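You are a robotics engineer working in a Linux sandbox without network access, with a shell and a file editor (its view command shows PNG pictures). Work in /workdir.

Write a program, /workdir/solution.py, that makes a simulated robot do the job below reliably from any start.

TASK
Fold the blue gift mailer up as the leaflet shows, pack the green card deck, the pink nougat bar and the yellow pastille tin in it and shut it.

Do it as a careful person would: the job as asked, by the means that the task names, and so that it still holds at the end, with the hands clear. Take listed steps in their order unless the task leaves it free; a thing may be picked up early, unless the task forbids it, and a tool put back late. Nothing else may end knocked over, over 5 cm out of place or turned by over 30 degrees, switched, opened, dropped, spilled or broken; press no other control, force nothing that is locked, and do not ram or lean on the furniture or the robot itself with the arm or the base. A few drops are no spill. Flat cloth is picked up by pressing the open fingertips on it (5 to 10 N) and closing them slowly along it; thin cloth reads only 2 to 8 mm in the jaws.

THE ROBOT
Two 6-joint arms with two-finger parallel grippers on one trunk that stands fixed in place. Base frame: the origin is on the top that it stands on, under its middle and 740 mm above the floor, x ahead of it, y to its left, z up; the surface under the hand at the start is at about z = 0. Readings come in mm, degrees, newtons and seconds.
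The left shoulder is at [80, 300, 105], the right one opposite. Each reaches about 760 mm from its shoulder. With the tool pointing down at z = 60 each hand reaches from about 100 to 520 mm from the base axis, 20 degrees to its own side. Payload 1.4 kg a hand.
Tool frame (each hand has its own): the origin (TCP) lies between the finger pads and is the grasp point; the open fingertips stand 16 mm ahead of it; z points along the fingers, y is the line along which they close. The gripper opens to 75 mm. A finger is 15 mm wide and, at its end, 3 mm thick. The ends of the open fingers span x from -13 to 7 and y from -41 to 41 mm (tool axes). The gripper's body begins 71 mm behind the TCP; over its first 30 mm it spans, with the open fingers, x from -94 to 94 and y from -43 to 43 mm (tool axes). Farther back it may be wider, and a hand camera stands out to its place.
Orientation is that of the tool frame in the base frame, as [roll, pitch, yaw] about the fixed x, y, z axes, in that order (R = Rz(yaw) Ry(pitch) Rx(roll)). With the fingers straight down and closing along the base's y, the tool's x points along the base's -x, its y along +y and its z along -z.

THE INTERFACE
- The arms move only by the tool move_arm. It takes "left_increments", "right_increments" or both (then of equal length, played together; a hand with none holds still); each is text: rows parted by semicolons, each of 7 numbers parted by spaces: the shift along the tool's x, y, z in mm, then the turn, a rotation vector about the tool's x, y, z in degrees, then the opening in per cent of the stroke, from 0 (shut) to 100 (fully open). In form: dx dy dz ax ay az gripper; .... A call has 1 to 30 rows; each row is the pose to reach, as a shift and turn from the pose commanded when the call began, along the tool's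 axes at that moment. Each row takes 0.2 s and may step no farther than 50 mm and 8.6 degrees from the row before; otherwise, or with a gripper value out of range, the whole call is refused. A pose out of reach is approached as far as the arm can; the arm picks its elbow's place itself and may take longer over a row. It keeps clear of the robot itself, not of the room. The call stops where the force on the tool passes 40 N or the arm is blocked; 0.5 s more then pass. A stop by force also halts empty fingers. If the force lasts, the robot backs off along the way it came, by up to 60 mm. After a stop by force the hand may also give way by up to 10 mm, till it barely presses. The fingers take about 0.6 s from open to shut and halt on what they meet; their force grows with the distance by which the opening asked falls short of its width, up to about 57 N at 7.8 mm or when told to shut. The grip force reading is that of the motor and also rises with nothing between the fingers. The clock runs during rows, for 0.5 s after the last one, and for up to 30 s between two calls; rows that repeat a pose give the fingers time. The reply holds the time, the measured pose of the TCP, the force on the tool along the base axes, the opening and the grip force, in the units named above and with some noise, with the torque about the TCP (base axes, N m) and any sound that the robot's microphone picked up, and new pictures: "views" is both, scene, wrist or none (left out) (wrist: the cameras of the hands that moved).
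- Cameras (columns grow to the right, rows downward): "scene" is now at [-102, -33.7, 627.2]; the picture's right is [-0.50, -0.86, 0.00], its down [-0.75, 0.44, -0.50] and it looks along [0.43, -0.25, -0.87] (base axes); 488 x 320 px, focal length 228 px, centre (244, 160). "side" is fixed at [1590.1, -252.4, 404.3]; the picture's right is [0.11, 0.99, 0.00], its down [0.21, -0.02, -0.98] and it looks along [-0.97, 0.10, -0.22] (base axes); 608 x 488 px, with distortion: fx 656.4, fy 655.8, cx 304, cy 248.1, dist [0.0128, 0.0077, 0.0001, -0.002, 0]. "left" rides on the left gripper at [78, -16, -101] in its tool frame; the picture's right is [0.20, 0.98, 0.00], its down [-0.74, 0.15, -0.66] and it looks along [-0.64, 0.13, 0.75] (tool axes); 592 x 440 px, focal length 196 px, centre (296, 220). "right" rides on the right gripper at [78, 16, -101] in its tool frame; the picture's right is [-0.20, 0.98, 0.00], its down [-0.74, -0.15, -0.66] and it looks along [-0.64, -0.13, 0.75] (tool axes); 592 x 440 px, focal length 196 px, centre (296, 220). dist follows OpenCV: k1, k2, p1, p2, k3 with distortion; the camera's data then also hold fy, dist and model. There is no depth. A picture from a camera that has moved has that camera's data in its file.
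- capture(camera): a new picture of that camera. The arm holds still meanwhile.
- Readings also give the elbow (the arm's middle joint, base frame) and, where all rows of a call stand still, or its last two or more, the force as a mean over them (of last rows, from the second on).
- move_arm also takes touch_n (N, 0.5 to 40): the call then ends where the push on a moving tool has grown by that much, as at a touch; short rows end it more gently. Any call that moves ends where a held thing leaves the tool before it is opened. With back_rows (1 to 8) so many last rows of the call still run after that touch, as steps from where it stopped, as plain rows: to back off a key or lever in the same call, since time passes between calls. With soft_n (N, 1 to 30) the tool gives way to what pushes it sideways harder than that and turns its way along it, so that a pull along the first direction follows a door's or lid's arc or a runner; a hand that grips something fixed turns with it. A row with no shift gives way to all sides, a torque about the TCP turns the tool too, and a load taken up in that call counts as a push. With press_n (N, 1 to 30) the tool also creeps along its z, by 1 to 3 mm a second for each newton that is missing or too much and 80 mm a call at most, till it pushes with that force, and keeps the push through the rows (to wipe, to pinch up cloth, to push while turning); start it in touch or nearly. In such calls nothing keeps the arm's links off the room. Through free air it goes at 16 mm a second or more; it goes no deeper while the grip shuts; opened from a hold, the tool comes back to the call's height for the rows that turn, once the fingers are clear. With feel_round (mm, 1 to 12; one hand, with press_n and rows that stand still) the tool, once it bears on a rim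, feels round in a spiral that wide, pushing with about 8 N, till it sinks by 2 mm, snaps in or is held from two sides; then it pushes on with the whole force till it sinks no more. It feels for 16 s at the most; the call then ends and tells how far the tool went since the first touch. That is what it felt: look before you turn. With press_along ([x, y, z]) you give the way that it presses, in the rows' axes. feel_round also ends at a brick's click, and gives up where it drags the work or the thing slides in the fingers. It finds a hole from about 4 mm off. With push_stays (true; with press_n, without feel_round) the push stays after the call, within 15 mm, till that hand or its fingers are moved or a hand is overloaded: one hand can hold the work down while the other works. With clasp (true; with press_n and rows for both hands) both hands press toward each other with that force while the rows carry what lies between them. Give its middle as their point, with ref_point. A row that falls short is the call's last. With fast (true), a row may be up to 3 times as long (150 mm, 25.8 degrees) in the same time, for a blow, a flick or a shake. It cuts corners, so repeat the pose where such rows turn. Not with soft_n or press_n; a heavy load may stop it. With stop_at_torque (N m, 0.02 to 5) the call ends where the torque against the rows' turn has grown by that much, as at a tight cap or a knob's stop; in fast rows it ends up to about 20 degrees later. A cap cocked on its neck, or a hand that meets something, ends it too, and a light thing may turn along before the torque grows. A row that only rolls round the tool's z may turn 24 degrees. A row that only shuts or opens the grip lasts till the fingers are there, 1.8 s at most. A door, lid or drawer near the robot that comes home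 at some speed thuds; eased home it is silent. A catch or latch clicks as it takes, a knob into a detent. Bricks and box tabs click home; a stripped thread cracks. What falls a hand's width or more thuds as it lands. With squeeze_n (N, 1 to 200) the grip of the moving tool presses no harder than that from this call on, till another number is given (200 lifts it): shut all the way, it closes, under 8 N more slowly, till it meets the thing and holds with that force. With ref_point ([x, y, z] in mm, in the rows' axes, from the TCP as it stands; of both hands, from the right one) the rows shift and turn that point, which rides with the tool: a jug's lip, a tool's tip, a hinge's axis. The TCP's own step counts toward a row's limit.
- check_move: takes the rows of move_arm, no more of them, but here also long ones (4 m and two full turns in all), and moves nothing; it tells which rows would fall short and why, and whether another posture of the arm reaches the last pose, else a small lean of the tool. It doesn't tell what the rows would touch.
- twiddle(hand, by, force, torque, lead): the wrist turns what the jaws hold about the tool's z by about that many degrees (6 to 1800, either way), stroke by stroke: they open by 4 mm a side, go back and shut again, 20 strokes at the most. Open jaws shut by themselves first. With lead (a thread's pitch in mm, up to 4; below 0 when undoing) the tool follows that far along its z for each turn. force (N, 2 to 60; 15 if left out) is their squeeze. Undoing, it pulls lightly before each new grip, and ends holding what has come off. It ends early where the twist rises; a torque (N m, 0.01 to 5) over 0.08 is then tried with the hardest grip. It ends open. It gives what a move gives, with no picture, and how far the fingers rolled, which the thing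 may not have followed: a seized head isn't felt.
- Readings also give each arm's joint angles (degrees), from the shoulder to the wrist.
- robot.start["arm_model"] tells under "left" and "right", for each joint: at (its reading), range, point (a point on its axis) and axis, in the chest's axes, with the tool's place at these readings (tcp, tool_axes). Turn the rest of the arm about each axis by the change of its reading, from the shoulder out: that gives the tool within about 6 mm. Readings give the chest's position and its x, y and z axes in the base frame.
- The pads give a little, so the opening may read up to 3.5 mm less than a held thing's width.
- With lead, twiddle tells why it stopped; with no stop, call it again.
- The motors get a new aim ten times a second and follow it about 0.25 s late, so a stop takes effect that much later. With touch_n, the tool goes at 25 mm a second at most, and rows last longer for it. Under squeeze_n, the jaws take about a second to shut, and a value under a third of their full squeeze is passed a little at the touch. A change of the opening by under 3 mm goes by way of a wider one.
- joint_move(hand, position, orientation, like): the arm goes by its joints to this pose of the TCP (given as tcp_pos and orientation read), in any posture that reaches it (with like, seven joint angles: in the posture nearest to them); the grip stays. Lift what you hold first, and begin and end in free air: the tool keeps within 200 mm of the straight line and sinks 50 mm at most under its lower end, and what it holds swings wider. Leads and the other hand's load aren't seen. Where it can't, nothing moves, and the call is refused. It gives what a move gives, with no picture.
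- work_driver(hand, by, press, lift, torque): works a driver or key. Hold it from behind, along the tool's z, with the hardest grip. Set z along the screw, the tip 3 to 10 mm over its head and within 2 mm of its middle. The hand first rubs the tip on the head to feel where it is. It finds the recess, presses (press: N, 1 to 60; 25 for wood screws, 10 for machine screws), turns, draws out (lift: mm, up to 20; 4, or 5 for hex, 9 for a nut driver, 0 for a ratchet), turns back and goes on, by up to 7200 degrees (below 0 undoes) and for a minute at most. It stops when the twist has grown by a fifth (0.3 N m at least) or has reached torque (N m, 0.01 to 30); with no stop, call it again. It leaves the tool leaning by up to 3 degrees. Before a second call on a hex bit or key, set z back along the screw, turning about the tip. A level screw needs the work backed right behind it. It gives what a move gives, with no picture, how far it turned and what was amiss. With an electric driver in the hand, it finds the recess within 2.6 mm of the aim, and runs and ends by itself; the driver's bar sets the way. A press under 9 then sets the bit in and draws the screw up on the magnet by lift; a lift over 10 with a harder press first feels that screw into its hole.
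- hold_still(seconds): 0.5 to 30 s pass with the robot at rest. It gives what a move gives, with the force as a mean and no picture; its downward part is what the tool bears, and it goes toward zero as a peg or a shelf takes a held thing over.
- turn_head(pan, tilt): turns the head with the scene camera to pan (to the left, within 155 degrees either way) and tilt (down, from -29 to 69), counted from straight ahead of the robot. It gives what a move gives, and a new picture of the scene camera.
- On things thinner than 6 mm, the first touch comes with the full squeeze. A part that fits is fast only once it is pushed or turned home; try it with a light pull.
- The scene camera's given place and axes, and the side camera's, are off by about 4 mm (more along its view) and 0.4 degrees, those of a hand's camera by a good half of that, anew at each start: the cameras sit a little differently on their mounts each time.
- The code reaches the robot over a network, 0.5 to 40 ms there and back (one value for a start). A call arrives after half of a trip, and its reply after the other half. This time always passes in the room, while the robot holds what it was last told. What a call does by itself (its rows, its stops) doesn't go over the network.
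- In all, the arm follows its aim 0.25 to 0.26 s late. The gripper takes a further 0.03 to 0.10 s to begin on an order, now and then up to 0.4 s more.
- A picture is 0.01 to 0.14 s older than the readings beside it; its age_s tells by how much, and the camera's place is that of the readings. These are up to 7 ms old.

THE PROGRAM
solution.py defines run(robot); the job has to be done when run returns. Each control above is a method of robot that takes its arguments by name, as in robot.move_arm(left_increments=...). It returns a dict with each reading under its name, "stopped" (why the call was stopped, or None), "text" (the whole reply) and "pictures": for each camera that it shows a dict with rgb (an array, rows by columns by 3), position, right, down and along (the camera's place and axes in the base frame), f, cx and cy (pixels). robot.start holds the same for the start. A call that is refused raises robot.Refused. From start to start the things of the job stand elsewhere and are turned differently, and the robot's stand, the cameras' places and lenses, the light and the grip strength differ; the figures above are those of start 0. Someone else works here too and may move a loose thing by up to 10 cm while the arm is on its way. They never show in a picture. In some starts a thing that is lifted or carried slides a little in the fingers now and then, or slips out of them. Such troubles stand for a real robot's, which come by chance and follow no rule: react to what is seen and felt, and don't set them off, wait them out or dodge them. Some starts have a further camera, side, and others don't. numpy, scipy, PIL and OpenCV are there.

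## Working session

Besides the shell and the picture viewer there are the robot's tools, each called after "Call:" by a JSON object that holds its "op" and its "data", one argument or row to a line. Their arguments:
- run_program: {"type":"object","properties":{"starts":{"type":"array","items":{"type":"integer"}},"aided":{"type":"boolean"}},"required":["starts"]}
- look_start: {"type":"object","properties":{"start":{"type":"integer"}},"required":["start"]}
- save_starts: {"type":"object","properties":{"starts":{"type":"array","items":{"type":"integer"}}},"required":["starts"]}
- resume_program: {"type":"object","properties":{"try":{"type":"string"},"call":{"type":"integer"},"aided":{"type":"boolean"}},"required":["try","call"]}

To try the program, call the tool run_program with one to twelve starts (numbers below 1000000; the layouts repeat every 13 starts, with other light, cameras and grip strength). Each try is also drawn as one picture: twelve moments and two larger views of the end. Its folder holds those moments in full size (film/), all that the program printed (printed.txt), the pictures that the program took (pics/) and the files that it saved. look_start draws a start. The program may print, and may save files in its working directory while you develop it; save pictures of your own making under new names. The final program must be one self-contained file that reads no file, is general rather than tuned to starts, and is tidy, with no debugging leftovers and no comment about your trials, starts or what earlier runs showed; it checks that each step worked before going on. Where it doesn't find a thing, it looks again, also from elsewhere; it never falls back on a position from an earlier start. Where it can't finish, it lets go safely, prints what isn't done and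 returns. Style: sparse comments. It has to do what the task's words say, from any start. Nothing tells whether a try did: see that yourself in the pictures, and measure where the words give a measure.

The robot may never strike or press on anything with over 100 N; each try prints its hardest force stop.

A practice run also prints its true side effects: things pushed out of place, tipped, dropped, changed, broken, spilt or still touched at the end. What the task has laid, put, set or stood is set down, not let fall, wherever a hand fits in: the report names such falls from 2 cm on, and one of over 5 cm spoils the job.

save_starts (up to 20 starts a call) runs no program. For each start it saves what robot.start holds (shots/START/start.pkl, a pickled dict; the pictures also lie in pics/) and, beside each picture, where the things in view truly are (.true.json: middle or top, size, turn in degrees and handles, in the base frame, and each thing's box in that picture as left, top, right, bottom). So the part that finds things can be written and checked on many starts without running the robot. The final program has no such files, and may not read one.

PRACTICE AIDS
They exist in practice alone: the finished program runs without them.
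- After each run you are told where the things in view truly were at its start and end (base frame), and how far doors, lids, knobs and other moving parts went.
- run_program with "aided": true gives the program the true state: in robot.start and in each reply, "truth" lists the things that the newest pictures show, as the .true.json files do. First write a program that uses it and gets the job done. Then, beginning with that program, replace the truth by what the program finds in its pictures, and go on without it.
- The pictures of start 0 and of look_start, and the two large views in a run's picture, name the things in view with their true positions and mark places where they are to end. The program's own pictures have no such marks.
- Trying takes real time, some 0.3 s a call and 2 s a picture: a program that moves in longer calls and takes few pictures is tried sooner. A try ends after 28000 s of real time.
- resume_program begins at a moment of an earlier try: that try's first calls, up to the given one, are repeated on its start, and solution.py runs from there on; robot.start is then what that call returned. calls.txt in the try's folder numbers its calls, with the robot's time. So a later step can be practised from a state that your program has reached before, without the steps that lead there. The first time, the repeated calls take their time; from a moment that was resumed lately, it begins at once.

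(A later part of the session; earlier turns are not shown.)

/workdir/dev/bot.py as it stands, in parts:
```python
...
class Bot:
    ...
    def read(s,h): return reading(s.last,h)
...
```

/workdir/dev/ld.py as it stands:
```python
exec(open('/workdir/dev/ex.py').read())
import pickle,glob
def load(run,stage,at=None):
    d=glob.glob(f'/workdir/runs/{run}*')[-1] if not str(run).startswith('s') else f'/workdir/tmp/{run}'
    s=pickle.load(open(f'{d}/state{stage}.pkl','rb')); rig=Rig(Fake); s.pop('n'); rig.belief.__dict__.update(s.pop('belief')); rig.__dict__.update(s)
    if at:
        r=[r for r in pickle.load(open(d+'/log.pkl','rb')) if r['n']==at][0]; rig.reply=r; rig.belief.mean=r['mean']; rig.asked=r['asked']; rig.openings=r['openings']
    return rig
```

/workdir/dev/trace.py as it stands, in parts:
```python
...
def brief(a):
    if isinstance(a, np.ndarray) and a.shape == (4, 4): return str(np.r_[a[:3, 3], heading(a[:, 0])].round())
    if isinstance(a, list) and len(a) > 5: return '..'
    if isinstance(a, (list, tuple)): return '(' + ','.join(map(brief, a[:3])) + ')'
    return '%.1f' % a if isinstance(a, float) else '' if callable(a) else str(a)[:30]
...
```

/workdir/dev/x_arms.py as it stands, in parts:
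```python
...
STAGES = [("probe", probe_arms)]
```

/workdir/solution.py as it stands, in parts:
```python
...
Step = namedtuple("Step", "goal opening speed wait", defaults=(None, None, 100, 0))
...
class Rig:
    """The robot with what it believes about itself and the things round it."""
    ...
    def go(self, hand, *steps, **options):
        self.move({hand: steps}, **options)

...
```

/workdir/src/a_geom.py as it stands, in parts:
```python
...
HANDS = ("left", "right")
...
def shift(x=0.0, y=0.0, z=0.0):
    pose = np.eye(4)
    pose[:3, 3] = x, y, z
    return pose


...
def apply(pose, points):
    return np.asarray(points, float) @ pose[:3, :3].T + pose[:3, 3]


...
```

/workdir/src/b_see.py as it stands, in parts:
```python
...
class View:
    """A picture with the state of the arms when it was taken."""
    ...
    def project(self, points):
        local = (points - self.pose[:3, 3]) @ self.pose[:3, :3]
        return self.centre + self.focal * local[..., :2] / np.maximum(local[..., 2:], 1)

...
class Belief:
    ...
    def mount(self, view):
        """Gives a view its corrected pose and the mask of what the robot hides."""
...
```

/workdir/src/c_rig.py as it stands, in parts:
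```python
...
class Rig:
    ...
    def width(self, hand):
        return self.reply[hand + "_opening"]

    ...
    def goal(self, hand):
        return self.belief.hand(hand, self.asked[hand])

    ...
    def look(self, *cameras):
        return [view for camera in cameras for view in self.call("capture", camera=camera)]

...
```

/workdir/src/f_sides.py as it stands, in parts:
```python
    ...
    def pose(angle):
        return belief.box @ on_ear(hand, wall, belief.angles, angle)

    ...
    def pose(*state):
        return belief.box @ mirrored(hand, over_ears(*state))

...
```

```bash
cd /workdir && sed -i "s/    if isinstance(a, list) and len(a) > 5: return '..'/    if isinstance(a, list) and len(a) > 5 or getattr(a, 'ndim', 0) > 2: return '..'/" dev/trace.py; ./so 052 6 110 170
```

```text
== 6 raise the right wall
> raise_side right call 184 t345
 > tip_over right call 184 t345
 m 185 t350 l d[0 -1 2] F[2 1 1] o33.7 | 203 56 2 -101 0 F77 B55 lfe92 rfe93 rbe91
 > place_near [236 28 -82] 25 call 185 t350
 < place_near [221. 83. 0. -77.]
 > bring right [221. 83. 0. -77.] [[[0.2 1. 0. 220.9]
 ([30. -54. 51. 0.],[30. -54. 51. 0.]) call 185 t350
 m 186 t360 r d[0 0 -1] F[0 -4 -1] o34.1 | 203 56 2 -101 0 lbe88
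 fit 187 r 0.93 box [201.6 61.6 -100. ] err [-1.4 5.6 1. ] z2 t0 F 75/77 B 53/55 lfe 97/92 lbe 90/88 rfe 96/93 rbe 93/91
 m 188 t364 r d[1 0 0] F[0 0 0] o2.6 | 202 57 2 -101 0 F74
 m 189 t366 r d[0 -1 0] F[0 1 0] o2.6 | 221 78 2 -78 0 B58
 fit 191 sr 0.77 box [220. 82.9 -77.4] err [-1. 4.9 0.6] z2 t0 F 75/74 B 54/58 lfe 97/92 lbe 90/88 rfe 96/93 rbe 93/91 rw 2/1
 fit 191 sr 0.81 box [219.1 82.4 -77.4] err [-1.9 4.4 0.6] z2 t0 F 75/74 B 54/58 lfe 97/92 lbe 90/88 rfe 96/93 rbe 93/91 rw 3/1
 fit 191 sr 0.84 box [219. 82.6 -77.4] err [-2. 4.6 0.6] z2 t0 F 75/74 B 54/58 lfe 97/92 lbe 90/88 rfe 96/93 rbe 93/91 rw 4/1
 m 192 t375 r d[0 1 1] F[0 0 2] o2.6 | 228 39 78 -76 55 ro55
 m 193 t380 r d[0 3 1] F[0 2 2] o2.6 | 221 80 2 -78 0 ro26
 m 194 t382 r d[0 0 -2] F[0 0 0] o33.7 | 221 80 2 -78 0
 fit 196 rs 0.76 box [218.3 84.8 -76.8] err [-2.7 4.8 1.2] z2 t0 F 75/74 B 54/59 lfe 97/92 lbe 90/88 rfe 96/92 rbe 93/90 rw 4/1 ro 26/26
 fit 196 rs 0.78 box [217.2 84.7 -76.7] err [-3.8 4.7 1.3] z2 t0 F 75/74 B 54/59 lfe 97/92 lbe 90/88 rfe 96/92 rbe 93/90 rw 6/1 ro 29/26
 fit 196 rs 0.76 box [217.3 85.3 -76.9] err [-3.7 5.3 1.1] z2 t0 F 74/74 B 54/59 lfe 97/92 lbe 90/88 rfe 96/92 rbe 93/90 rw 7/1 ro 29/26
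 > place_near [236 28 -82] call 196 t382
 < place_near [263. 85. 0. -94.]
 > bring right [263. 85. 0. -94.] call 196 t382
 m 197 t393 r d[0 0 -1] F[0 1 1] o33.7 | 221 80 2 -78 0
 fit 198 r 0.68 box [218.4 84.4 -76.4] err [-2.6 4.4 1.6] z2 t0 F 75/74 B 54/59 lfe 97/92 lbe 90/88 rfe 96/92 rbe 94/90 rw 5/1 ro 26/26
 fit 199 rs 0.71 box [219.1 84.5 -76.7] err [-1.9 4.5 1.3] z2 t0 F 75/74 B 54/59 lfe 97/92 lbe 90/88 rfe 96/92 rbe 95/90 rw 6/1 ro 26/26
 fit 199 rs 0.71 box [218.8 84.6 -76.7] err [-2.2 4.6 1.3] z2 t0 F 75/74 B 54/59 lfe 96/92 lbe 90/88 rfe 96/92 rbe 95/90 rw 7/1 ro 26/26
 m 200 t399 r d[0 1 0] F[1 1 0] o2.6 | 219 81 2 -77 0
 m 201 t401 r d[1 1 1] F[1 1 3] o2.6 | 262 82 2 -94 0 B60
 fit 203 sr 0.71 box [260.2 87.4 -93.3] err [-1.8 5.4 0.7] z2 t0 F 75/75 B 54/60 lfe 97/92 lbe 90/88 rfe 95/92 rbe 95/90 rw 5/1 ro 26/26
 fit 203 sr 0.72 box [259.9 87.4 -93.1] err [-2.1 5.4 0.9] z2 t0 F 75/75 B 54/60 lfe 97/92 lbe 90/88 rfe 95/92 rbe 95/90 rw 5/1 ro 25/26
 fit 203 sr 0.72 box [259.9 87.3 -93.1] err [-2.1 5.3 0.9] z2 t0 F 75/75 B 54/60 lfe 97/92 lbe 90/88 rfe 95/92 rbe 96/90 rw 5/1 ro 25/26
 > brace_walls left call 203 t401
 m 204 t404 r d[1 0 1] F[-2 -2 -1] o2.6 | 263 82 2 -95 0 F91
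 m 205 t408 l d[-1 0 0] F[-1 0 0] o57.6 | 263 82 2 -95 0
 fit 207 lr 0.53 box [261.8 87. -93.9] err [-1.2 5. 1.1] z2 t0 F 90/91 B 54/61 lfe 97/92 lbe 90/88 rfe 95/92 rbe 94/90 rw 7/1 ro 26/26
 fit 208 lrs 0.62 box [262.7 88.5 -94.1] err [-0.3 6.5 0.9] z2 t0 F 90/91 B 54/61 lfe 97/92 lbe 90/88 rfe 95/92 rbe 94/90 rw 9/1 ro 26/26
 fit 208 lrs 0.63 box [262.9 88.1 -94.1] err [-0.1 6.1 0.9] z2 t0 F 90/91 B 54/61 lfe 97/92 lbe 90/88 rfe 95/92 rbe 93/90 rw 11/1 ro 26/26
 m 209 t414 l d[11 -4 8] F[2 0 5] o57.9 | 263 82 2 -95 0 B92 L-2 lbe72
 m 210 t415 l d[15 -9 14] F[0 0 9] o57.6 | 263 82 2 -95 0
 m 211 t415 l d[15 -10 15] F[1 1 10] o57.6 | 263 82 2 -95 0
 m 212 t416 l d[15 -11 15] F[1 0 10] o57.6 | 263 82 2 -95 0
 m 213 t417 l d[16 -11 16] F[2 0 12] o57.4 | 263 82 2 -95 0 lfe94
 m 214 t419 r d[-1 0 -1] F[0 0 -1] o33.7 | 263 82 2 -95 0
 fit 217 lrs 0.92 box [261.6 88.3 -93.5] err [-1.4 6.3 1.5] z2 t0 F 90/91 B 91/92 lfe 97/94 lbe 90/73 rfe 95/92 rbe 94/90 rw 7/1 ro 26/26
== done 6 call 217 t419 cpu23
== 7 roll the right wall
> roll_side right call 217 t419
 m 218 t424 r d[0 -2 1] F[1 0 0] o0.0 | 263 82 2 -95 0
 m 219 t428 r d[-1 -1 -1] F[0 -1 1] o70.4 | 263 82 3 -95 1 B88 lfe96 lbe74 ro87 rt5 ri4
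 m 220 t429 r d[-1 -2 -2] F[1 -2 1] o70.4 | 263 82 7 -94 3 lfe100 lo3 ro90 rt21 ri13
 m 221 t430 r d[1 -1 0] F[-2 -2 0] o70.4 | 264 83 7 -94 4 rt38
 m 222 t432 r d[1 -1 0] F[0 -1 0] o70.4 | 263 87 2 -93 0 lo1 rt49
 m 223 t433 r d[1 1 1] F[0 0 1] o69.5 | 263 87 2 -93 0 lfe98 rt62 ri11
 m 224 t435 r d[1 1 2] F[0 -3 1] o65.6 | 263 87 2 -93 0 lfe91 rt68 ri20
 m 225 t436 r d[1 1 2] F[0 -3 1] o62.5 | 263 87 2 -94 0 rt70 ri34
 m 226 t438 r d[1 1 1] F[0 -1 1] o57.0 | 263 87 2 -94 0 F89 B91 lfe87 rt87 ri32
 m 227 t439 r d[1 3 1] F[-1 -2 2] o48.4 | 264 87 2 -94 0 rt98 ri36
 m 228 t440 r d[1 3 1] F[2 3 2] o37.0 | 264 88 2 -94 0 F87 rfe91 ri52
 m 229 t440 r d[1 4 1] F[0 2 3] o26.0 | 263 88 2 -94 0 ri65
 m 230 t442 r d[2 9 3] F[-2 -1 3] o21.3 | 263 88 2 -94 0 F85 rt86 ri80
 m 231 t444 r d[2 9 3] F[0 -1 4] o21.1 | 263 88 2 -94 0
 m 232 t446 r d[0 -2 -1] F[1 -1 -1] o50.2 | 263 88 2 -94 0 lfe84 rfe88 ro58 rt60 ri46
 fit 235 slr 0.90 box [264.3 93.5 -92.5] err [1.3 5.5 1.5] z2 t0 F 92/84 B 91/92 lfe 97/84 lbe 90/74 rfe 95/88 rbe 94/90 rw 6/1 ro 90/58 rt 90/60 ri 90/46
 m 236 t448 l d[-1 0 0] F[-1 -1 -2] o57.6 | 264 88 2 -94 0 F77 lfe82
== done 7 call 236 t448 cpu1
== 8 raise the left wall
> raise_side left call 236 t448
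 > tip_over left call 236 t448
 m 237 t452 r d[0 2 -1] F[0 0 0] o50.2 | 264 88 2 -94 0 B72
 > place_near [236 -28 -98] 25 call 237 t452
 < place_near [239. -29. 0. -98.]
 > bring left [239. -29. 0. -98.] [[[-0.1 1. 0. 239. ]
 ([30. -54. 51. 0.],[30. -54. 51. 0.]) call 237 t452
 m 238 t456 l d[0 -1 0] F[0 2 -1] o33.7 | 264 88 2 -94 0 ro51 ri43
 fit 239 l 0.47 box [264.2 93.5 -92.9] err [0.2 5.5 1.1] z2 t0 F 92/77 B 91/72 lfe 97/82 lbe 90/72 rfe 95/88 rbe 94/89 rw 6/1 ro 90/51 rt 90/60 ri 90/43
 fit 240 ls 0.69 box [280.4 92.3 -85.6] err [16.4 4.3 8.4] z2 t0 F 92/77 B 91/72 lfe 97/82 lbe 90/72 rfe 95/88 rbe 94/89 rw 6/1 ro 90/51 rt 90/60 ri 90/43
 fit 240 ls 0.72 box [280.1 92.8 -85.8] err [16.1 4.8 8.2] z2 t0 F 92/77 B 91/72 lfe 97/82 lbe 90/72 rfe 95/88 rbe 94/89 rw 6/1 ro 90/51 rt 90/60 ri 90/43
 m 241 t458 l d[0 0 0] F[1 0 -1] o33.7 | 264 88 2 -94 0
 fit 242 l 0.55 box [281.1 85.6 -85.1] err [17.1 -2.4 8.9] z2 t0 F 92/77 B 91/72 lfe 97/82 lbe 90/72 rfe 95/88 rbe 94/89 rw 6/1 ro 87/51 rt 90/60 ri 90/43
 fit 243 ls 0.52 box [285.5 82.5 -83.9] err [21.5 -5.5 10.1] z2 t0 F 92/77 B 91/72 lfe 97/82 lbe 90/72 rfe 95/88 rbe 94/89 rw 6/1 ro 86/51 rt 90/60 ri 90/43
 fit 243 ls 0.62 box [285.2 84.6 -84. ] err [21.2 -3.4 10. ] z2 t0 F 92/77 B 91/72 lfe 97/82 lbe 90/72 rfe 95/88 rbe 94/89 rw 6/1 ro 85/51 rt 90/60 ri 90/43
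 m 244 t463 l d[0 0 0] F[1 0 0] o0.0 | 264 88 2 -94 0 rt54
 m 245 t466 l d[0 2 0] F[0 -2 3] o0.0 | 249 73 2 -86 0 F72 rfe82 ro40
 fit 247 sl 0.12 box [240.5 -31. -98.7] err [-8.5 -104. -12.7] z2 t0 F 92/72 B 91/70 lfe 97/82 lbe 90/72 rfe 95/82 rbe 94/89 rw 6/-1 ro 88/40 rt 90/52 ri 90/43
 fit 247 sl 0.13 box [264.9 2. -89.1] err [15.9 -71. -3.1] z2 t0 F 92/72 B 91/70 lfe 97/82 lbe 90/72 rfe 95/82 rbe 94/89 rw 6/-1 ro 88/40 rt 90/52 ri 90/43
 fit 247 sl 0.28 box [267.1 89.1 -79.6] err [18.1 16.1 6.4] z2 t0 F 92/72 B 91/70 lfe 97/82 lbe 90/72 rfe 95/82 rbe 94/89 rw 6/-1 ro 88/40 rt 90/52 ri 90/43
FAILED ['run:1876', '<lambda>:1799', 'raise_side:1760', 'tip_over:1740', 'bring:1504', 'check:1015'] Trouble('the mailer is not as it should be')
end t465.5 {} box [239. -29.4 -98.2] err [-10. -102.4 -12.2] z2 t0 F 92/72 B 91/70 lfe 97/82 lbe 90/72 rfe 95/82 rbe 94/89 rw 6/-1 ro 87/40 rt 90/52 ri 90/43
items ([424.0, 365.0, 8.0], 120.0, 0) ([229.0, -412.0, 8.0], 85.0, 0) ([73.0, -467.0, 8.0], 0.0, 0)
```

```bash
cd /workdir && ls runs/052_start3/film runs/052_start3/pics | tr '\n' ' '; cat dev/mont.py; cat dev/rel.py; grep -n "inner" src/a_geom.py dev/sim.py | cut -c1-260
```

```text
runs/052_start3/film: 00_343s.png 01_364s.png 02_366s.png 03_393s.png 04_401s.png 05_409s.png 06_419s.png 07_442s.png 08_446s.png 09_458s.png 10_465s.png 11_466s.png  runs/052_start3/pics: 227_right.json 227_right.png 231_scene.json 231_scene.png 232_right.json 232_right.png 236_right.json 236_right.png 237_scene.json 237_scene.png 239_right.json 239_right.png 240_scene.json 240_scene.png 243_scene.json 243_scene.png 244_right.json 244_right.png 247_left.json 247_left.png 248_right.json 248_right.png 249_scene.json 249_scene.png 256_left.json 256_left.png 257_right.json 257_right.png 258_scene.json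 258_scene.png 275_scene.json 275_scene.png 276_left.json 276_left.png 277_right.json 277_right.png 281_left.json 281_left.png 282_scene.json 282_scene.png 284_left.json 284_left.png 285_scene.json 285_scene.png 288_scene.json 288_scene.png 289_left.json 289_left.png import sys,cv2,numpy as np
# usage: mont.py out cols scale files...   (wrist pictures are turned upright)
out,cols,sc=sys.argv[1],int(sys.argv[2]),float(sys.argv[3])
ims=[]
for f in sys.argv[4:]:
    crop=None
    if '@' in f: f,c=f.split('@'); crop=list(map(int,c.split(',')))
    im=cv2.imread(f)
    if f.endswith(('_left.png','_right.png')): im=im[::-1,::-1].copy()
    if crop: im=im[crop[1]:crop[3],crop[0]:crop[2]]
    im=cv2.resize(im,None,fx=sc,fy=sc,interpolation=cv2.INTER_CUBIC if sc>1 else cv2.INTER_AREA)
    cv2.putText(im,f.split('/')[-1][:-4],(3,14),0,0.5,(0,0,255),1); ims.append(im)
H=max(i.shape[0] for i in ims);W=max(i.shape[1] for i in ims)
ims=[cv2.copyMakeBorder(i,0,H-i.shape[0],0,W-i.shape[1],0) for i in ims]
while len(ims)%cols: ims.append(ims[0]*0)
cv2.imwrite(out,np.vstack([np.hstack(ims[i:i+cols]) for i in range(0,len(ims),cols)]))
"""rel run n0 n1 hand panel : fingertip in a panel's true frame"""
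import sys
exec(open('/workdir/dev/ld.py').read()); np.set_printoptions(precision=1,suppress=True,linewidth=200)
exec(open('/workdir/dev/trace.py').read().split('def true_line')[0])
run,n0,n1,hand,panel=sys.argv[1:6]; d=glob.glob(f'/workdir/runs/{run}*')[-1]
rig=Rig(Fake); T={}
for f in glob.glob(d+'/state*.pkl')[:1]: rig.belief.__dict__.update(pickle.load(open(f,'rb'))['belief'])
off=np.zeros(3)
for r in pickle.load(open(d+'/log.pkl','rb')):
    for t in r.get('truth') or []:
        n=t['name'].replace('blue gift mailer','').strip() or 'base'; T[TRUE_NAMES.get(n,n)]=t
    rig.reply=r; rig.belief.mean=r['mean']; rig.asked=r['asked']; b=T['base']
    if r['cov'] is not None: off=r['mean'][PLACE]-[*b['centre'][:2],b['yaw']]
    if int(n0)<=r['n']<=int(n1):
        A={c:T[c]['now'] for c in CREASES if 'now' in T.get(c,{})}
        P=inv(fold(A,planar(*(off+[*b['centre'][:2],b['yaw']])))[panel])
        print(r['n'],'%.0f'%A.get(panel,0),'tip',(P@rig.pose(hand))[:3,3],'goal',(P@rig.goal(hand))[:3,3],'dq',rig.joints(hand)-rig.asked[hand],'F',P[:3,:3]@rig.force(hand))
        from scipy.spatial import ConvexHull
        PP=fold(A,planar(*(off+[*b['centre'][:2],b['yaw']]))); o=[]
        for h in HANDS:
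            sh=[apply(rig.pose(h),s) for s in hand_shapes(h,rig.width(h))]+arm_shapes(h,rig.joints(h))
            for i,s in enumerate(sh):
                E=ConvexHull(s).equations
                if s[:,2].min()<3 and i<12: o.append('%s%d-table %.0f'%(h[0],i,s[:,2].min()))
                for k,n in enumerate(PANELS):
                    e=SAMPLES[OWNERS==k]; e=np.vstack([e.mean(0)+(e-e.mean(0))*f for f in (1,.8,.6,.4,.2)]); g=(apply(PP[n],e)@E[:,:3].T+E[:,3]).max(1)-1.5
                    if g.min()<4: o.append('%s%d-%s %.0f %s'%(h[0],i,short(n),g.min(),e[g.argmin()][:2].round()))
        print('     ',*o)
src/a_geom.py:206:                ("inner", f"{side} top", [(173, -51), (243.5, -48), (243.5, 48), (173, 51)])):
dev/sim.py:54:            if 'inner' in n:
dev/sim.py:63:        ex=''.join(f'<exclude body1="{h} outer" body2="{h} inner"/>' for h in HANDS); eq=''.join(f'<joint joint1="{h}f0" joint2="{h}f1" solref=".004 1"/>' for h in HANDS)
dev/sim.py:89:            b=d.body(h+' inner'); Ti=s.body(h+' inner'); B=s.body('base'); p=apply(inv(B)@Ti,[SIGN[h]*243.5,0,1.5])
dev/sim.py:92:                for c in('outer','top','inner'): i=CREASES.index(f'{h} {c}'); m.jnt_stiffness[s.cj[i]]=3; m.qpos_spring[s.cq[i]]=np.pi/2
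```

```bash
cd /workdir && rm -f tmp/a.png; python -c "
import cv2;print(cv2.imread('runs/052_start3/film/07_442s.png').shape)"; python dev/mont.py tmp/a.png 1 1 runs/052_start3/film/07_442s.png; python dev/rel.py 052 226 231 right base; sed -n 50,58p dev/sim.py | cut -c1-330; sed -n 86,93p dev/sim.py | cut -c1-250
```

```text
(400, 640, 3)
226 0 tip [ 69.3 -17.2  48.5] goal [ 70.7 -18.3  47.3] dq [-0.2 -0.3  0.3 -0.6 -0.2 -0. ] F [1.1 0.2 1.1]
      l0-lbe -2 [-115.  124.] l2-lfe -2 [-109. -124.] r0-ri 1 [222. -14.] r2-ro 2 [131. -22.]
227 0 tip [ 72.2 -18.4  38.1] goal [ 75.  -19.3  36.9] dq [ 0.1 -0.3  0.2 -0.8  0.1  0.1] F [ 1.8 -0.7  1.8]
      l0-lbe -2 [-115.  124.] l2-lfe -2 [-109. -124.] r0-ri 1 [229. -24.] r2-ro 1 [124. -22.]
228 0 tip [ 78.2 -18.2  30.1] goal [ 81.6 -19.3  29.1] dq [-0.  -0.3  0.2 -1.  -0.2  0.2] F [-2.8  1.8  2.5]
      l0-lbe -2 [-115.  124.] l2-lfe -2 [-109. -124.] r0-ri 1 [222. -12.] r2-ro 2 [134. -32.] r2-rt 2 [166. -43.] r3-ro 2 [166. -46.] r3-rt 3 [166. -43.]
229 0 tip [ 83.9 -17.3  23.5] goal [ 88.3 -18.3  22.7] dq [ 0.2 -0.  -0.1 -0.8  0.   0.3] F [-2.1 -0.   2.7]
      l0-lbe -2 [-115.  124.] l2-lfe -2 [-109. -124.] r0-ri -1 [222. -12.] r2-ro 2 [131. -32.] r2-rt 2 [166. -43.] r3-ro 2 [166. -46.] r3-rt 2 [166. -43.]
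230 0 tip [ 86.4 -16.6  23.3] goal [ 95.6 -18.4  20. ] dq [ 0.  -0.4 -0.  -1.7 -0.7  0.7] F [ 1.1 -1.7  2.6]
      l0-lbe -2 [-115.  124.] l2-lfe -2 [-115. -124.] r0-ri -2 [222. -12.] r1-L 2 [ 83. 171.] r1-rw 2 [ 82. 172.] r2-ro 2 [115. -21.] r2-rt 3 [166. -43.] r3-rw 2 [105. 170.] r3-ro 3 [166. -46.] r3-rt 3 [166. -43.] r4-L 3 [ 66. 181.] r4-rw 3 [102. 179.]
231 0 tip [ 86.3 -16.6  23.1] goal [ 95.6 -18.4  20. ] dq [ 0.  -0.1 -0.4 -1.3 -0.7  0.8] F [ 1.  -0.4  4.1]
      l0-lbe -2 [-115.  124.] l2-lfe -2 [-115. -124.] r0-ri -2 [222. -12.] r1-L 2 [ 83. 171.] r1-rw 2 [ 82. 172.] r2-ro 2 [115. -21.] r2-rt 3 [166. -43.] r3-rw 2 [102. 170.] r3-ro 3 [166. -41.] r3-rt 3 [166. -43.] r4-L 2 [ 50. 181.] r4-rw 3 [102. 179.]
            W+='</body>'*6; act+=f'<position joint="{h}f0" kp="29000" forcerange="-114 114"/>'
        def panel(n):
            V=PANELS[n][3]; area=cv2.contourArea(V[:,:2].astype(np.float32))
            x=geom(n,np.vstack([V-[0,0,1.5],V+[0,0,1.5]]),(52,92,145),'card',n,area*4.5e-7,edge=(140,125,105))
            if 'inner' in n:
                for y in(-29,29): x+=geom(n,cuboid(np.array([243,246])*SIGN[n.split()[0]],(y-10,y+10),(0,3)),(230,230,230),'none','tab',1e-6)
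            for c in CREASES:
                if PANELS[c][0]==n: x+=f'<body name="{c}"><joint name="{c}" pos="{fmt(PANELS[c][1]/1000)}" axis="{fmt(PANELS[c][2])}" range="-1.6 2.46" damping=".004" armature="4e-5"/>'+panel(c)+'</body>'
            return x
            if 'ear' in c: m.jnt_range[j,1]=2.95
        m.jnt_stiffness[s.cj]=k*s.wid; m.qpos_spring[s.cq]=s.rest; m.dof_frictionloss[s.cd]=.002*s.wid
        for h in HANDS:
            b=d.body(h+' inner'); Ti=s.body(h+' inner'); B=s.body('base'); p=apply(inv(B)@Ti,[SIGN[h]*243.5,0,1.5])
            if not s.lock[h] and abs(abs(p[0])-86.4)<2.5 and p[2]<6.5: s.lock[h]=True; s.sound.append('a click')
            if s.lock[h]:
                for c in('outer','top','inner'): i=CREASES.index(f'{h} {c}'); m.jnt_stiffness[s.cj[i]]=3; m.qpos_spring[s.cq[i]]=np.pi/2
        for i,h in enumerate(HANDS):
```

View /workdir/tmp/a.png

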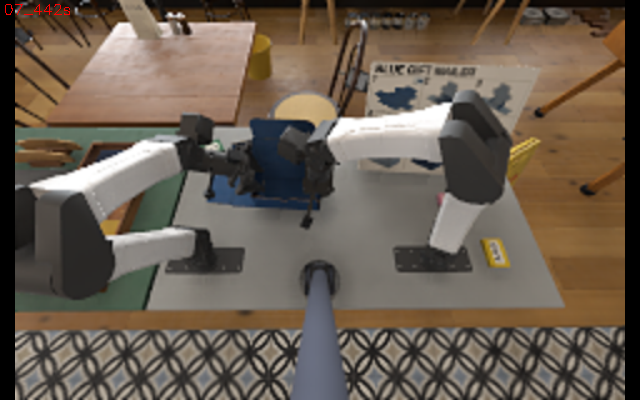

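```bash
cd /workdir && cat > dev/lg.py <<'E'
"""lg run n0 n1 hand names..."""
import sys,pickle,glob
run,n0,n1,h,*names=sys.argv[1:]
for r in pickle.load(open(glob.glob(f'/workdir/runs/{run}*')[-1]+'/log.pkl','rb')):
    if int(n0)<=r['n']<=int(n1): print(r['n'],r[h+'_opening'],r[h+'_grip_force'],r.get('sound') or '',*[(''.join(w[0] for w in t['name'].split()[3:]),t.get('now'),t.get('centre')) for n in names for t in r.get('truth') or [] if n in t['name']])
E
python dev/lg.py 052 225 232 right "right outer" "right wall top" "right inner"; rm -f tmp/a.png; python dev/mont.py tmp/a.png 2 1.3 runs/052_start3/pics/276_left.png runs/052_start3/pics/277_right.png
```

```text
225 62.5 0.0  ('row', 89.9, [258.0, -6.0, 38.0]) ('rwt', 70.4, [258.0, -3.0, 76.0]) ('riw', 33.7, [260.0, 35.0, 68.0])
226 57.0 0.3  ('row', 90.3, [258.0, -6.0, 38.0]) ('rwt', 87.4, [258.0, -2.0, 75.0]) ('riw', 31.5, [260.0, 33.0, 57.0])
227 48.4 0.4  ('row', 89.2, [258.0, -6.0, 38.0]) ('rwt', 97.7, [258.0, -3.0, 74.0]) ('riw', 35.7, [260.0, 26.0, 49.0])
228 37.0 0.6  ('row', 89.2, [257.0, -6.0, 38.0]) ('rwt', 97.8, [258.0, -3.0, 74.0]) ('riw', 51.7, [259.0, 19.0, 43.0])
229 26.0 2.8  ('row', 89.3, [257.0, -5.0, 38.0]) ('rwt', 97.4, [257.0, -2.0, 74.0]) ('riw', 65.0, [258.0, 12.0, 40.0])
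230 21.3 16.3  ('row', 89.2, [257.0, -5.0, 38.0]) ('rwt', 86.5, [257.0, -2.0, 75.0]) ('riw', 80.0, [258.0, 10.0, 40.0])
231 21.1 16.5  ('row', 89.2, [257.0, -5.0, 38.0]) ('rwt', 85.8, [257.0, -2.0, 75.0]) ('riw', 80.9, [258.0, 10.0, 40.0])
232 50.2 0.1  ('row', 58.0, [256.0, -25.0, 33.0]) ('rwt', 59.6, [255.0, -42.0, 67.0]) ('riw', 46.5, [257.0, -6.0, 79.0])
```

View /workdir/tmp/a.png

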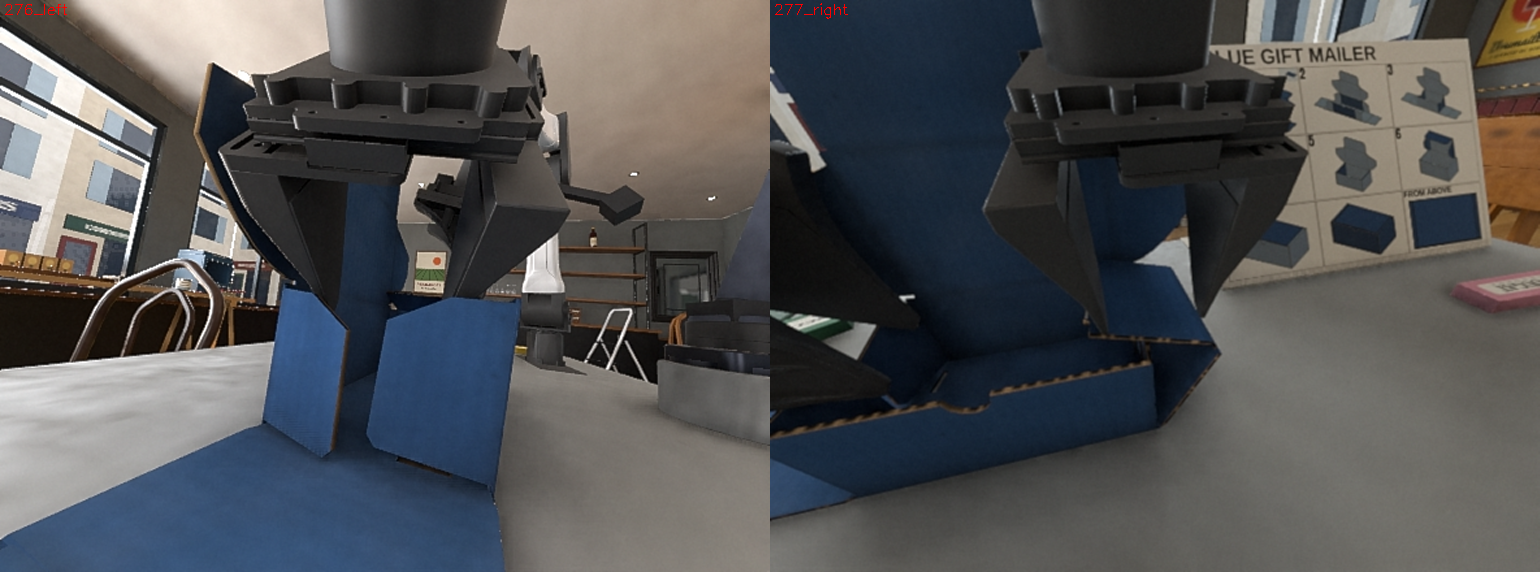

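```bash
cd /workdir && cat > dev/x_p.py <<'E'


def exp(rig):
    h='right'
    for sq in (20,20,20,35,35,200,200):
        rig.go(h, Step(opening=rig.width(h)+5, wait=0.4), squeeze_n=sq)
        rig.go(h, Step(opening=0, wait=1), squeeze_n=sq)
        if rig.clicks: break
    rig.look('right','scene')
STAGES[7]=('exp',exp)
E
./mk 7 7 052_start3 at=231 x=dev/x_p.py moves=1
```

```text
resume at call 231
```

Call:
{"op": "resume_program", "data": {
  "try": "052_start3",
  "call": 231,
  "aided": true
}}

```text
start 3: the program ran to its end; ended at 467 s after 16 calls; force stops 0; side effects: gift box right side is still touched; gift box right inner is still touched; gift box left front ear is still touched; gift box left back ear is still touched; picture: runs/053_start3/film.png
truly, at the start (base frame, mm): blue gift mailer middle [184.0, 52.0, 2.0], turned -112.0 degrees; green card deck middle [422.0, 190.0, 8.0], turned 55.0 degrees; blue gift mailer inside top [188.0, 50.0, 3.0], turned -112.0 degrees; pink nougat bar middle [229.0, -412.0, 8.0], turned 85.0 degrees; yellow pastille tin middle [254.0, -214.0, 8.0], turned 125.0 degrees; mailer leaflet middle [428.0, -342.0, 133.0], turned -94.0 degrees; blue gift mailer left inner wall middle [262.0, 246.0, 2.0], turned to 0.0 degrees (shut 90.0, open 0.0); blue gift mailer left wall top middle [248.0, 209.0, 2.0], turned to 0.0 degrees (shut 90.0, open 0.0); blue gift mailer right lid wing middle [309.0, -116.0, 2.0], turned to 0.0 degrees (shut 90.0, open 0.0); blue gift mailer left back ear middle [309.0, 124.0, 2.0], turned to 0.0 degrees (shut 90.0, open 0.0); blue gift mailer left outer wall middle [233.0, 172.0, 2.0], turned to -0.0 degrees (shut 90.0, open 0.0); blue gift mailer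 left lid wing middle [391.0, 86.0, 2.0], turned to 0.0 degrees (shut 90.0, open 0.0); blue gift mailer right back ear middle [224.0, -87.0, 2.0], turned to 0.0 degrees (shut 90.0, open 0.0); blue gift mailer right inner wall middle [106.0, -142.0, 2.0], turned to 0.0 degrees (shut 90.0, open 0.0); blue gift mailer right wall top middle [121.0, -106.0, 2.0], turned to 0.0 degrees (shut 90.0, open 0.0); blue gift mailer left front ear middle [144.0, 191.0, 2.0], turned to -0.0 degrees (shut 90.0, open 0.0)
truly, at the end (base frame, mm): blue gift mailer middle [265.0, 88.0, 2.0], turned -94.0 degrees; green card deck middle [424.0, 365.0, 8.0], turned 120.0 degrees; blue gift mailer inside top [269.0, 87.0, 3.0], turned -94.0 degrees; pink nougat bar middle [229.0, -412.0, 8.0], turned 85.0 degrees; yellow pastille tin middle [73.0, -467.0, 8.0], turned 0.0 degrees; blue gift mailer right front ear middle [223.0, 0.0, 40.0], turned to 89.5 degrees (shut 90.0, open 0.0); blue gift mailer right outer wall middle [258.0, -5.0, 39.0], turned to 90.0 degrees (shut 90.0, open 0.0); blue gift mailer right inner wall middle [258.0, 1.0, 41.0], turned to 110.6 degrees (shut 90.0, open 0.0); blue gift mailer left front ear middle [234.0, 191.0, 39.0], turned to 63.6 degrees (shut 90.0, open 0.0); blue gift mailer right wall top middle [258.0, -2.0, 76.0], turned to 69.5 degrees (shut 90.0, open 0.0); blue gift mailer left back ear middle [303.0, 185.0, 36.0], turned to 66.5 degrees (shut 90.0, open 0.0); blue gift mailer right back ear middle [287.0, -4.0, 36.0], turned to 89.5 degrees (shut 90.0, open 0.0); blue gift mailer left outer wall middle [274.0, 217.0, 2.0], turned to 0.2 degrees (shut 90.0, open 0.0); blue gift mailer left lid wing middle [325.0, 193.0, 126.0], turned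 to -0.5 degrees (shut 90.0, open 0.0); blue gift mailer front wall middle [205.0, 92.0, 37.0], turned to 81.4 degrees (shut 90.0, open 0.0); blue gift mailer back wall middle [318.0, 84.0, 38.0], turned to 91.1 degrees (shut 90.0, open 0.0)
truly, parts that move: blue gift mailer left inner wall turns from 90 (shut) to 0 (open) degrees: 0 at the start, 0 to 0.1 on the way, 0 at the end; blue gift mailer left wall top turns from 90 (shut) to 0 (open) degrees: 0 at the start, -0.1 to 0 on the way, -0.1 at the end; blue gift mailer right lid wing turns from 90 (shut) to 0 (open) degrees: 0 at the start, 0 to 0.8 on the way, 0.7 at the end; blue gift mailer left back ear turns from 90 (shut) to 0 (open) degrees: 0 at the start, 0 to 88.4 on the way, 66.5 at the end; blue gift mailer left outer wall turns from 90 (shut) to 0 (open) degrees: -0 at the start, -0 to 3.7 on the way, 0.2 at the end; blue gift mailer left lid wing turns from 90 (shut) to 0 (open) degrees: 0 at the start, -0.5 to 1.3 on the way, -0.5 at the end; blue gift mailer right back ear turns from 90 (shut) to 0 (open) degrees: 0 at the start, 0 to 90.6 on the way, 89.5 at the end; blue gift mailer right inner wall turns from 90 (shut) to 0 (open) degrees: 0 at the start, 0 to 110.8 on the way, 110.6 at the end
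```

```bash
cd /workdir && python dev/lg.py 053 225 260 right "right outer" "right wall top" "right inner" "front wall"
```

```text
232 26.2 0.8  ('row', 89.2, [257.0, -5.0, 38.0]) ('rwt', 85.8, [257.0, -2.0, 75.0]) ('riw', 80.9, [258.0, 10.0, 40.0]) ('fw', 85.2, [207.0, 92.0, 38.0])
233 15.2 13.1  ('row', 89.5, [258.0, -6.0, 38.0]) ('rwt', 73.0, [258.0, -3.0, 76.0]) ('riw', 100.2, [258.0, 5.0, 41.0]) ('fw', 84.4, [206.0, 92.0, 38.0])
234 20.0 0.3  ('row', 89.5, [258.0, -6.0, 38.0]) ('rwt', 72.2, [258.0, -3.0, 76.0]) ('riw', 101.5, [258.0, 5.0, 41.0]) ('fw', 84.4, [206.0, 92.0, 38.0])
235 8.8 24.2  ('row', 90.0, [258.0, -5.0, 38.0]) ('rwt', 69.4, [258.0, -2.0, 76.0]) ('riw', 110.6, [258.0, 1.0, 41.0]) ('fw', 82.7, [205.0, 91.0, 37.0])
236 13.9 0.2  ('row', 89.9, [258.0, -5.0, 38.0]) ('rwt', 69.1, [258.0, -2.0, 76.0]) ('riw', 109.8, [258.0, 1.0, 41.0]) ('fw', 82.7, [205.0, 91.0, 37.0])
237 8.6 36.4  ('row', 90.0, [258.0, -6.0, 38.0]) ('rwt', 69.4, [258.0, -3.0, 76.0]) ('riw', 110.6, [258.0, 0.0, 41.0]) ('fw', 82.5, [205.0, 91.0, 37.0])
238 13.6 0.6  ('row', 89.8, [258.0, -6.0, 38.0]) ('rwt', 69.3, [258.0, -3.0, 76.0]) ('riw', 108.2, [258.0, 2.0, 41.0]) ('fw', 82.5, [205.0, 91.0, 37.0])
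239 8.6 36.1  ('row', 90.0, [258.0, -6.0, 38.0]) ('rwt', 69.3, [258.0, -2.0, 76.0]) ('riw', 110.8, [258.0, 1.0, 41.0]) ('fw', 82.1, [205.0, 91.0, 37.0])
240 13.6 0.5  ('row', 89.9, [258.0, -6.0, 38.0]) ('rwt', 69.3, [258.0, -3.0, 76.0]) ('riw', 108.4, [259.0, 2.0, 41.0]) ('fw', 82.1, [205.0, 91.0, 37.0])
241 8.6 40.5  ('row', 90.0, [258.0, -5.0, 38.0]) ('rwt', 69.5, [259.0, -2.0, 76.0]) ('riw', 110.6, [259.0, 1.0, 41.0]) ('fw', 81.7, [206.0, 92.0, 37.0])
242 13.6 0.3  ('row', 89.9, [258.0, -5.0, 38.0]) ('rwt', 69.2, [259.0, -2.0, 76.0]) ('riw', 108.8, [259.0, 3.0, 41.0]) ('fw', 81.5, [205.0, 92.0, 37.0])
243 8.6 57.7  ('row', 90.0, [258.0, -5.0, 38.0]) ('rwt', 69.4, [259.0, -2.0, 76.0]) ('riw', 110.7, [259.0, 1.0, 41.0]) ('fw', 81.5, [206.0, 92.0, 37.0])
244 13.4 0.4  ('row', 89.9, [258.0, -5.0, 39.0]) ('rwt', 69.3, [259.0, -2.0, 76.0]) ('riw', 108.4, [259.0, 3.0, 41.0]) ('fw', 81.4, [206.0, 92.0, 38.0])
245 8.6 58.2  ('row', 90.0, [258.0, -5.0, 39.0]) ('rwt', 69.5, [258.0, -2.0, 76.0]) ('riw', 110.6, [258.0, 1.0, 41.0]) ('fw', 81.4, [205.0, 92.0, 37.0])
246 8.6 58.2  ('row', 90.0, [258.0, -5.0, 39.0]) ('rwt', 69.5, [258.0, -2.0, 76.0]) ('riw', 110.6, [258.0, 1.0, 41.0]) ('fw', 81.4, [205.0, 92.0, 37.0])
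247 8.6 58.2  ('row', 90.0, [258.0, -5.0, 39.0]) ('rwt', 69.5, [258.0, -2.0, 76.0]) ('riw', 110.6, [258.0, 1.0, 41.0]) ('fw', 81.4, [205.0, 92.0, 37.0])
```

```bash
cd /workdir && cp runs/052_start3/state7.pkl runs/053_start3/; rm runs/053_start3/state8.pkl; cat > dev/x_p.py <<'E'


def exp(rig):
    h='right'; g=rig.goal(h)
    rig.go(h, Step(opening=14, wait=0.4), squeeze_n=6)
    rig.go(h, Step(opening=0, wait=1), squeeze_n=6)
    for d in (3,6,9,12,15):
        rig.go(h, Step(shift(z=-d)@g,speed=30))
        if rig.clicks: break
    rig.go(h, Step(opening=20, wait=0.4))
    rig.go(h, Step(opening=50, wait=0.6), Step(g @ shift(z=-75)))
    lifted = shift(z=12) @ rig.pose('left')
    rig.go('left', Step(lifted, speed=40), Step(lifted @ shift(-20, 0, -60)))
    rig.look('right','scene')
STAGES[7]=('exp',exp)
E
./mk 7 7 053_start3 at=235 x=dev/x_p.py moves=1
```

```text
resume at call 235
```

Call:
{"op": "resume_program", "data": {
  "try": "053_start3",
  "call": 235,
  "aided": true
}}

```text
start 3: the program ran to its end; ended at 464 s after 12 calls; force stops 0; side effects: none; picture: runs/054_start3/film.png
truly, at the start (base frame, mm): blue gift mailer middle [184.0, 52.0, 2.0], turned -112.0 degrees; green card deck middle [422.0, 190.0, 8.0], turned 55.0 degrees; blue gift mailer inside top [188.0, 50.0, 3.0], turned -112.0 degrees; pink nougat bar middle [229.0, -412.0, 8.0], turned 85.0 degrees; yellow pastille tin middle [254.0, -214.0, 8.0], turned 125.0 degrees; mailer leaflet middle [428.0, -342.0, 133.0], turned -94.0 degrees; blue gift mailer left inner wall middle [262.0, 246.0, 2.0], turned to 0.0 degrees (shut 90.0, open 0.0); blue gift mailer left wall top middle [248.0, 209.0, 2.0], turned to 0.0 degrees (shut 90.0, open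 0.0); blue gift mailer right lid wing middle [309.0, -116.0, 2.0], turned to 0.0 degrees (shut 90.0, open 0.0); blue gift mailer left back ear middle [309.0, 124.0, 2.0], turned to 0.0 degrees (shut 90.0, open 0.0); blue gift mailer left outer wall middle [233.0, 172.0, 2.0], turned to -0.0 degrees (shut 90.0, open 0.0); blue gift mailer left lid wing middle [391.0, 86.0, 2.0], turned to 0.0 degrees (shut 90.0, open 0.0); blue gift mailer right back ear middle [224.0, -87.0, 2.0], turned to 0.0 degrees (shut 90.0, open 0.0); blue gift mailer right inner wall middle [106.0, -142.0, 2.0], turned to 0.0 degrees (shut 90.0, open 0.0); blue gift mailer right wall top middle [121.0, -106.0, 2.0], turned to 0.0 degrees (shut 90.0, open 0.0); blue gift mailer left front ear middle [144.0, 191.0, 2.0], turned to -0.0 degrees (shut 90.0, open 0.0)
truly, at the end (base frame, mm): blue gift mailer middle [264.0, 88.0, 2.0], turned -93.0 degrees; green card deck middle [424.0, 365.0, 8.0], turned 120.0 degrees; blue gift mailer inside top [268.0, 88.0, 3.0], turned -93.0 degrees; pink nougat bar middle [229.0, -412.0, 8.0], turned 85.0 degrees; yellow pastille tin middle [73.0, -467.0, 8.0], turned 0.0 degrees; blue gift mailer right inner wall middle [259.0, -15.0, 75.0], turned to 62.4 degrees (shut 90.0, open 0.0); blue gift mailer right front ear middle [221.0, -1.0, 41.0], turned to 86.4 degrees (shut 90.0, open 0.0); blue gift mailer right outer wall middle [258.0, -28.0, 30.0], turned to 51.1 degrees (shut 90.0, open 0.0); blue gift mailer left front ear middle [229.0, 185.0, 41.0], turned to 77.5 degrees (shut 90.0, open 0.0); blue gift mailer left back ear middle [312.0, 183.0, 42.0], turned to 71.5 degrees (shut 90.0, open 0.0); blue gift mailer left lid wing middle [363.0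, 192.0, 120.0], turned to -0.5 degrees (shut 90.0, open 0.0); blue gift mailer front wall middle [202.0, 91.0, 37.0], turned to 76.8 degrees (shut 90.0, open 0.0); blue gift mailer left outer wall middle [270.0, 218.0, 2.0], turned to 0.4 degrees (shut 90.0, open 0.0); blue gift mailer left wall top middle [272.0, 258.0, 2.0], turned to -0.0 degrees (shut 90.0, open 0.0); blue gift mailer right lid wing middle [351.0, -25.0, 120.0], turned to -0.1 degrees (shut 90.0, open 0.0); blue gift mailer left inner wall middle [274.0, 297.0, 2.0], turned to 0.0 degrees (shut 90.0, open 0.0)
truly, parts that move: blue gift mailer left inner wall turns from 90 (shut) to 0 (open) degrees: 0 at the start, 0 to 0 on the way, 0 at the end; blue gift mailer left wall top turns from 90 (shut) to 0 (open) degrees: 0 at the start, 0 to 0 on the way, -0 at the end; blue gift mailer right lid wing turns from 90 (shut) to 0 (open) degrees: 0 at the start, -0.1 to 0.7 on the way, -0.1 at the end; blue gift mailer left back ear turns from 90 (shut) to 0 (open) degrees: 0 at the start, 0 to 74.7 on the way, 71.5 at the end; blue gift mailer left outer wall turns from 90 (shut) to 0 (open) degrees: -0 at the start, -0 to 0.6 on the way, 0.4 at the end; blue gift mailer left lid wing turns from 90 (shut) to 0 (open) degrees: 0 at the start, -0.5 to 0 on the way, -0.5 at the end; blue gift mailer right back ear turns from 90 (shut) to 0 (open) degrees: 0 at the start, 0 to 0 on the way, 0 at the end; blue gift mailer right inner wall turns from 90 (shut) to 0 (open) degrees: 0 at the start, 0 to 110.8 on the way, 62.4 at the end
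```

```bash
cd /workdir && python dev/lg.py 054 225 260 right "right wall top" "right inner" | cut -c1-120; ./so 054 7
```

```text
236 13.9 0.4  ('rwt', 69.1, [258.0, -2.0, 76.0]) ('riw', 109.8, [258.0, 1.0, 41.0])
237 9.0 8.9  ('rwt', 69.3, [258.0, -3.0, 76.0]) ('riw', 110.8, [258.0, 0.0, 41.0])
238 9.0 9.2  ('rwt', 69.3, [258.0, -3.0, 76.0]) ('riw', 110.7, [258.0, 0.0, 41.0])
239 9.2 4.7  ('rwt', 69.4, [258.0, -3.0, 76.0]) ('riw', 110.6, [258.0, 0.0, 41.0])
240 9.2 4.5  ('rwt', 69.4, [258.0, -3.0, 76.0]) ('riw', 110.6, [258.0, 0.0, 41.0])
241 9.2 4.8  ('rwt', 69.3, [258.0, -3.0, 76.0]) ('riw', 110.7, [258.0, 0.0, 41.0])
242 9.7 6.5  ('rwt', 69.4, [258.0, -3.0, 76.0]) ('riw', 110.6, [258.0, 0.0, 41.0])
243 20.5 0.0  ('rwt', 70.6, [258.0, -3.0, 76.0]) ('riw', 104.4, [259.0, 3.0, 41.0])
244 50.4 0.0  ('rwt', 50.3, [256.0, -51.0, 62.0]) ('riw', 62.4, [258.0, -16.0, 75.0])
245 50.4 0.0  ('rwt', 50.3, [257.0, -50.0, 62.0]) ('riw', 62.4, [259.0, -15.0, 75.0])
246 50.4 0.0  ('riw', 62.4, [259.0, -15.0, 75.0])
247 50.4 0.0  ('riw', 62.4, [259.0, -15.0, 75.0])
== 7 exp
m 236 t452 r d[1 2 1] F[-1 -1 0] o13.9 | 264 88 2 -94 0 F83 B91 lfe82 lbe74 rfe90 ro90 rt69 ri110
m 237 t454 r d[2 3 1] F[-1 -1 0] o9.0 | 264 87 2 -94 0
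m 238 t455 r d[1 2 3] F[0 2 7] o9.0 | 264 87 2 -94 0 lfe80
m 239 t456 r d[1 3 3] F[-1 -1 6] o9.2 | 264 87 2 -94 0
m 240 t457 r d[1 3 3] F[-1 1 6] o9.2 | 264 87 2 -94 0
m 241 t458 r d[2 2 3] F[0 1 6] o9.2 | 264 87 2 -94 0
m 242 t458 r d[1 3 3] F[0 0 8] o9.7 | 264 87 2 -94 0
m 243 t459 r d[1 3 1] F[0 0 1] o20.5 | 264 87 2 -94 0 ri104
m 244 t462 r d[0 -1 -3] F[1 0 0] o50.4 | 264 87 2 -93 0 lfe78 lbe72 rfe86 ro51 rt50 ri62
m 245 t464 l d[0 1 0] F[0 0 0] o57.6 | 264 88 2 -93 0 F77
== done 7 call 247 t464 cpu0
ALL DONE
end t464.1 {} box [261.6 88.3 -93.5] err [-2.4 0.3 -0.5] z2 t0 F 90/77 B 91/92 lfe 97/78 lbe 90/72 rfe 95/86 rbe 94/nan rw 7/-0 ro 26/51 rt 0/50 ri 0/62
items ([424.0, 365.0, 8.0], 120.0, 0) ([229.0, -412.0, 8.0], 85.0, 0) ([73.0, -467.0, 8.0], 0.0, 0)
```

```bash
cd /workdir && grep -n "PIVOT" src/a_geom.py | head -5; cat > tmp/q.py <<'E'
exec(open('/workdir/dev/ld.py').read())
best=[]
for run in ('027','026','035'):
  for d in glob.glob(f'runs/{run}*'):
    try: L=pickle.load(open(d+'/log.pkl','rb'))
    except: continue
    rig=Rig(Fake); fs=glob.glob(d+'/state*.pkl')
    if not fs: continue
    rig.belief.__dict__.update(pickle.load(open(fs[0],'rb'))['belief'])
    for r in L:
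        for n,p in r['pictures'].items():
            if n=='scene': continue
            rig.reply=r; rig.belief.mean=r['mean']; v=rig.belief.mount(View(n,p,*[{h:f(h) for h in HANDS} for f in (rig.joints,rig.width)]))
            for x in (-88,88,-243,243):
                P=apply(rig.belief.box,np.stack([*np.meshgrid(np.arange(-60,60,.2),np.arange(-15,15,.2)+x)[::-1],np.full((150,600),3.)],-1).reshape(-1,3))
                px=v.project(P); px=px[0] if isinstance(px,tuple) else px
                px=px[:,:2].reshape(150,600,2).astype(np.float32)
                if px.min()<0 or px[...,0].max()>591 or px[...,1].max()>439 or cv2.remap(v.hidden.astype(np.uint8),px,None,0).mean()>.2: continue
                best.append((abs(x),norm(px[0,300]-px[-1,300]),x,cv2.remap(v.rgb.astype(np.uint8),px,None,cv2.INTER_CUBIC)))
cols=[]
for k in (88,243):
    b=sorted([o for o in best if o[0]==k],key=lambda o:-o[1])[:3]; print([(o[1],o[2]) for o in b]); cols.append(np.vstack([o[3] if o[2]>0 else o[3][::-1] for o in b]))
cv2.imwrite('tmp/a.png',np.clip(np.hstack(cols)[...,::-1]*1.5,0,255))
E
rm -f tmp/a.png; python tmp/q.py
```

```text
183:PIVOT = CARD / 2
208:    return {name: (parent, np.array([*point, PIVOT]), axis, np.array([(x, y, PIVOT) for x, y in outline]))
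[(np.float32(54.82973), -88), (np.float32(53.611847), -88), (np.float32(46.53609), 88)]
[(np.float32(43.056633), 243), (np.float32(42.155354), 243), (np.float32(42.055508), 243)][ WARN:0@1.426] global loadsave.cpp:1063 imwrite_ Unsupported depth image for selected encoder is fallbacked to CV_8U.
```

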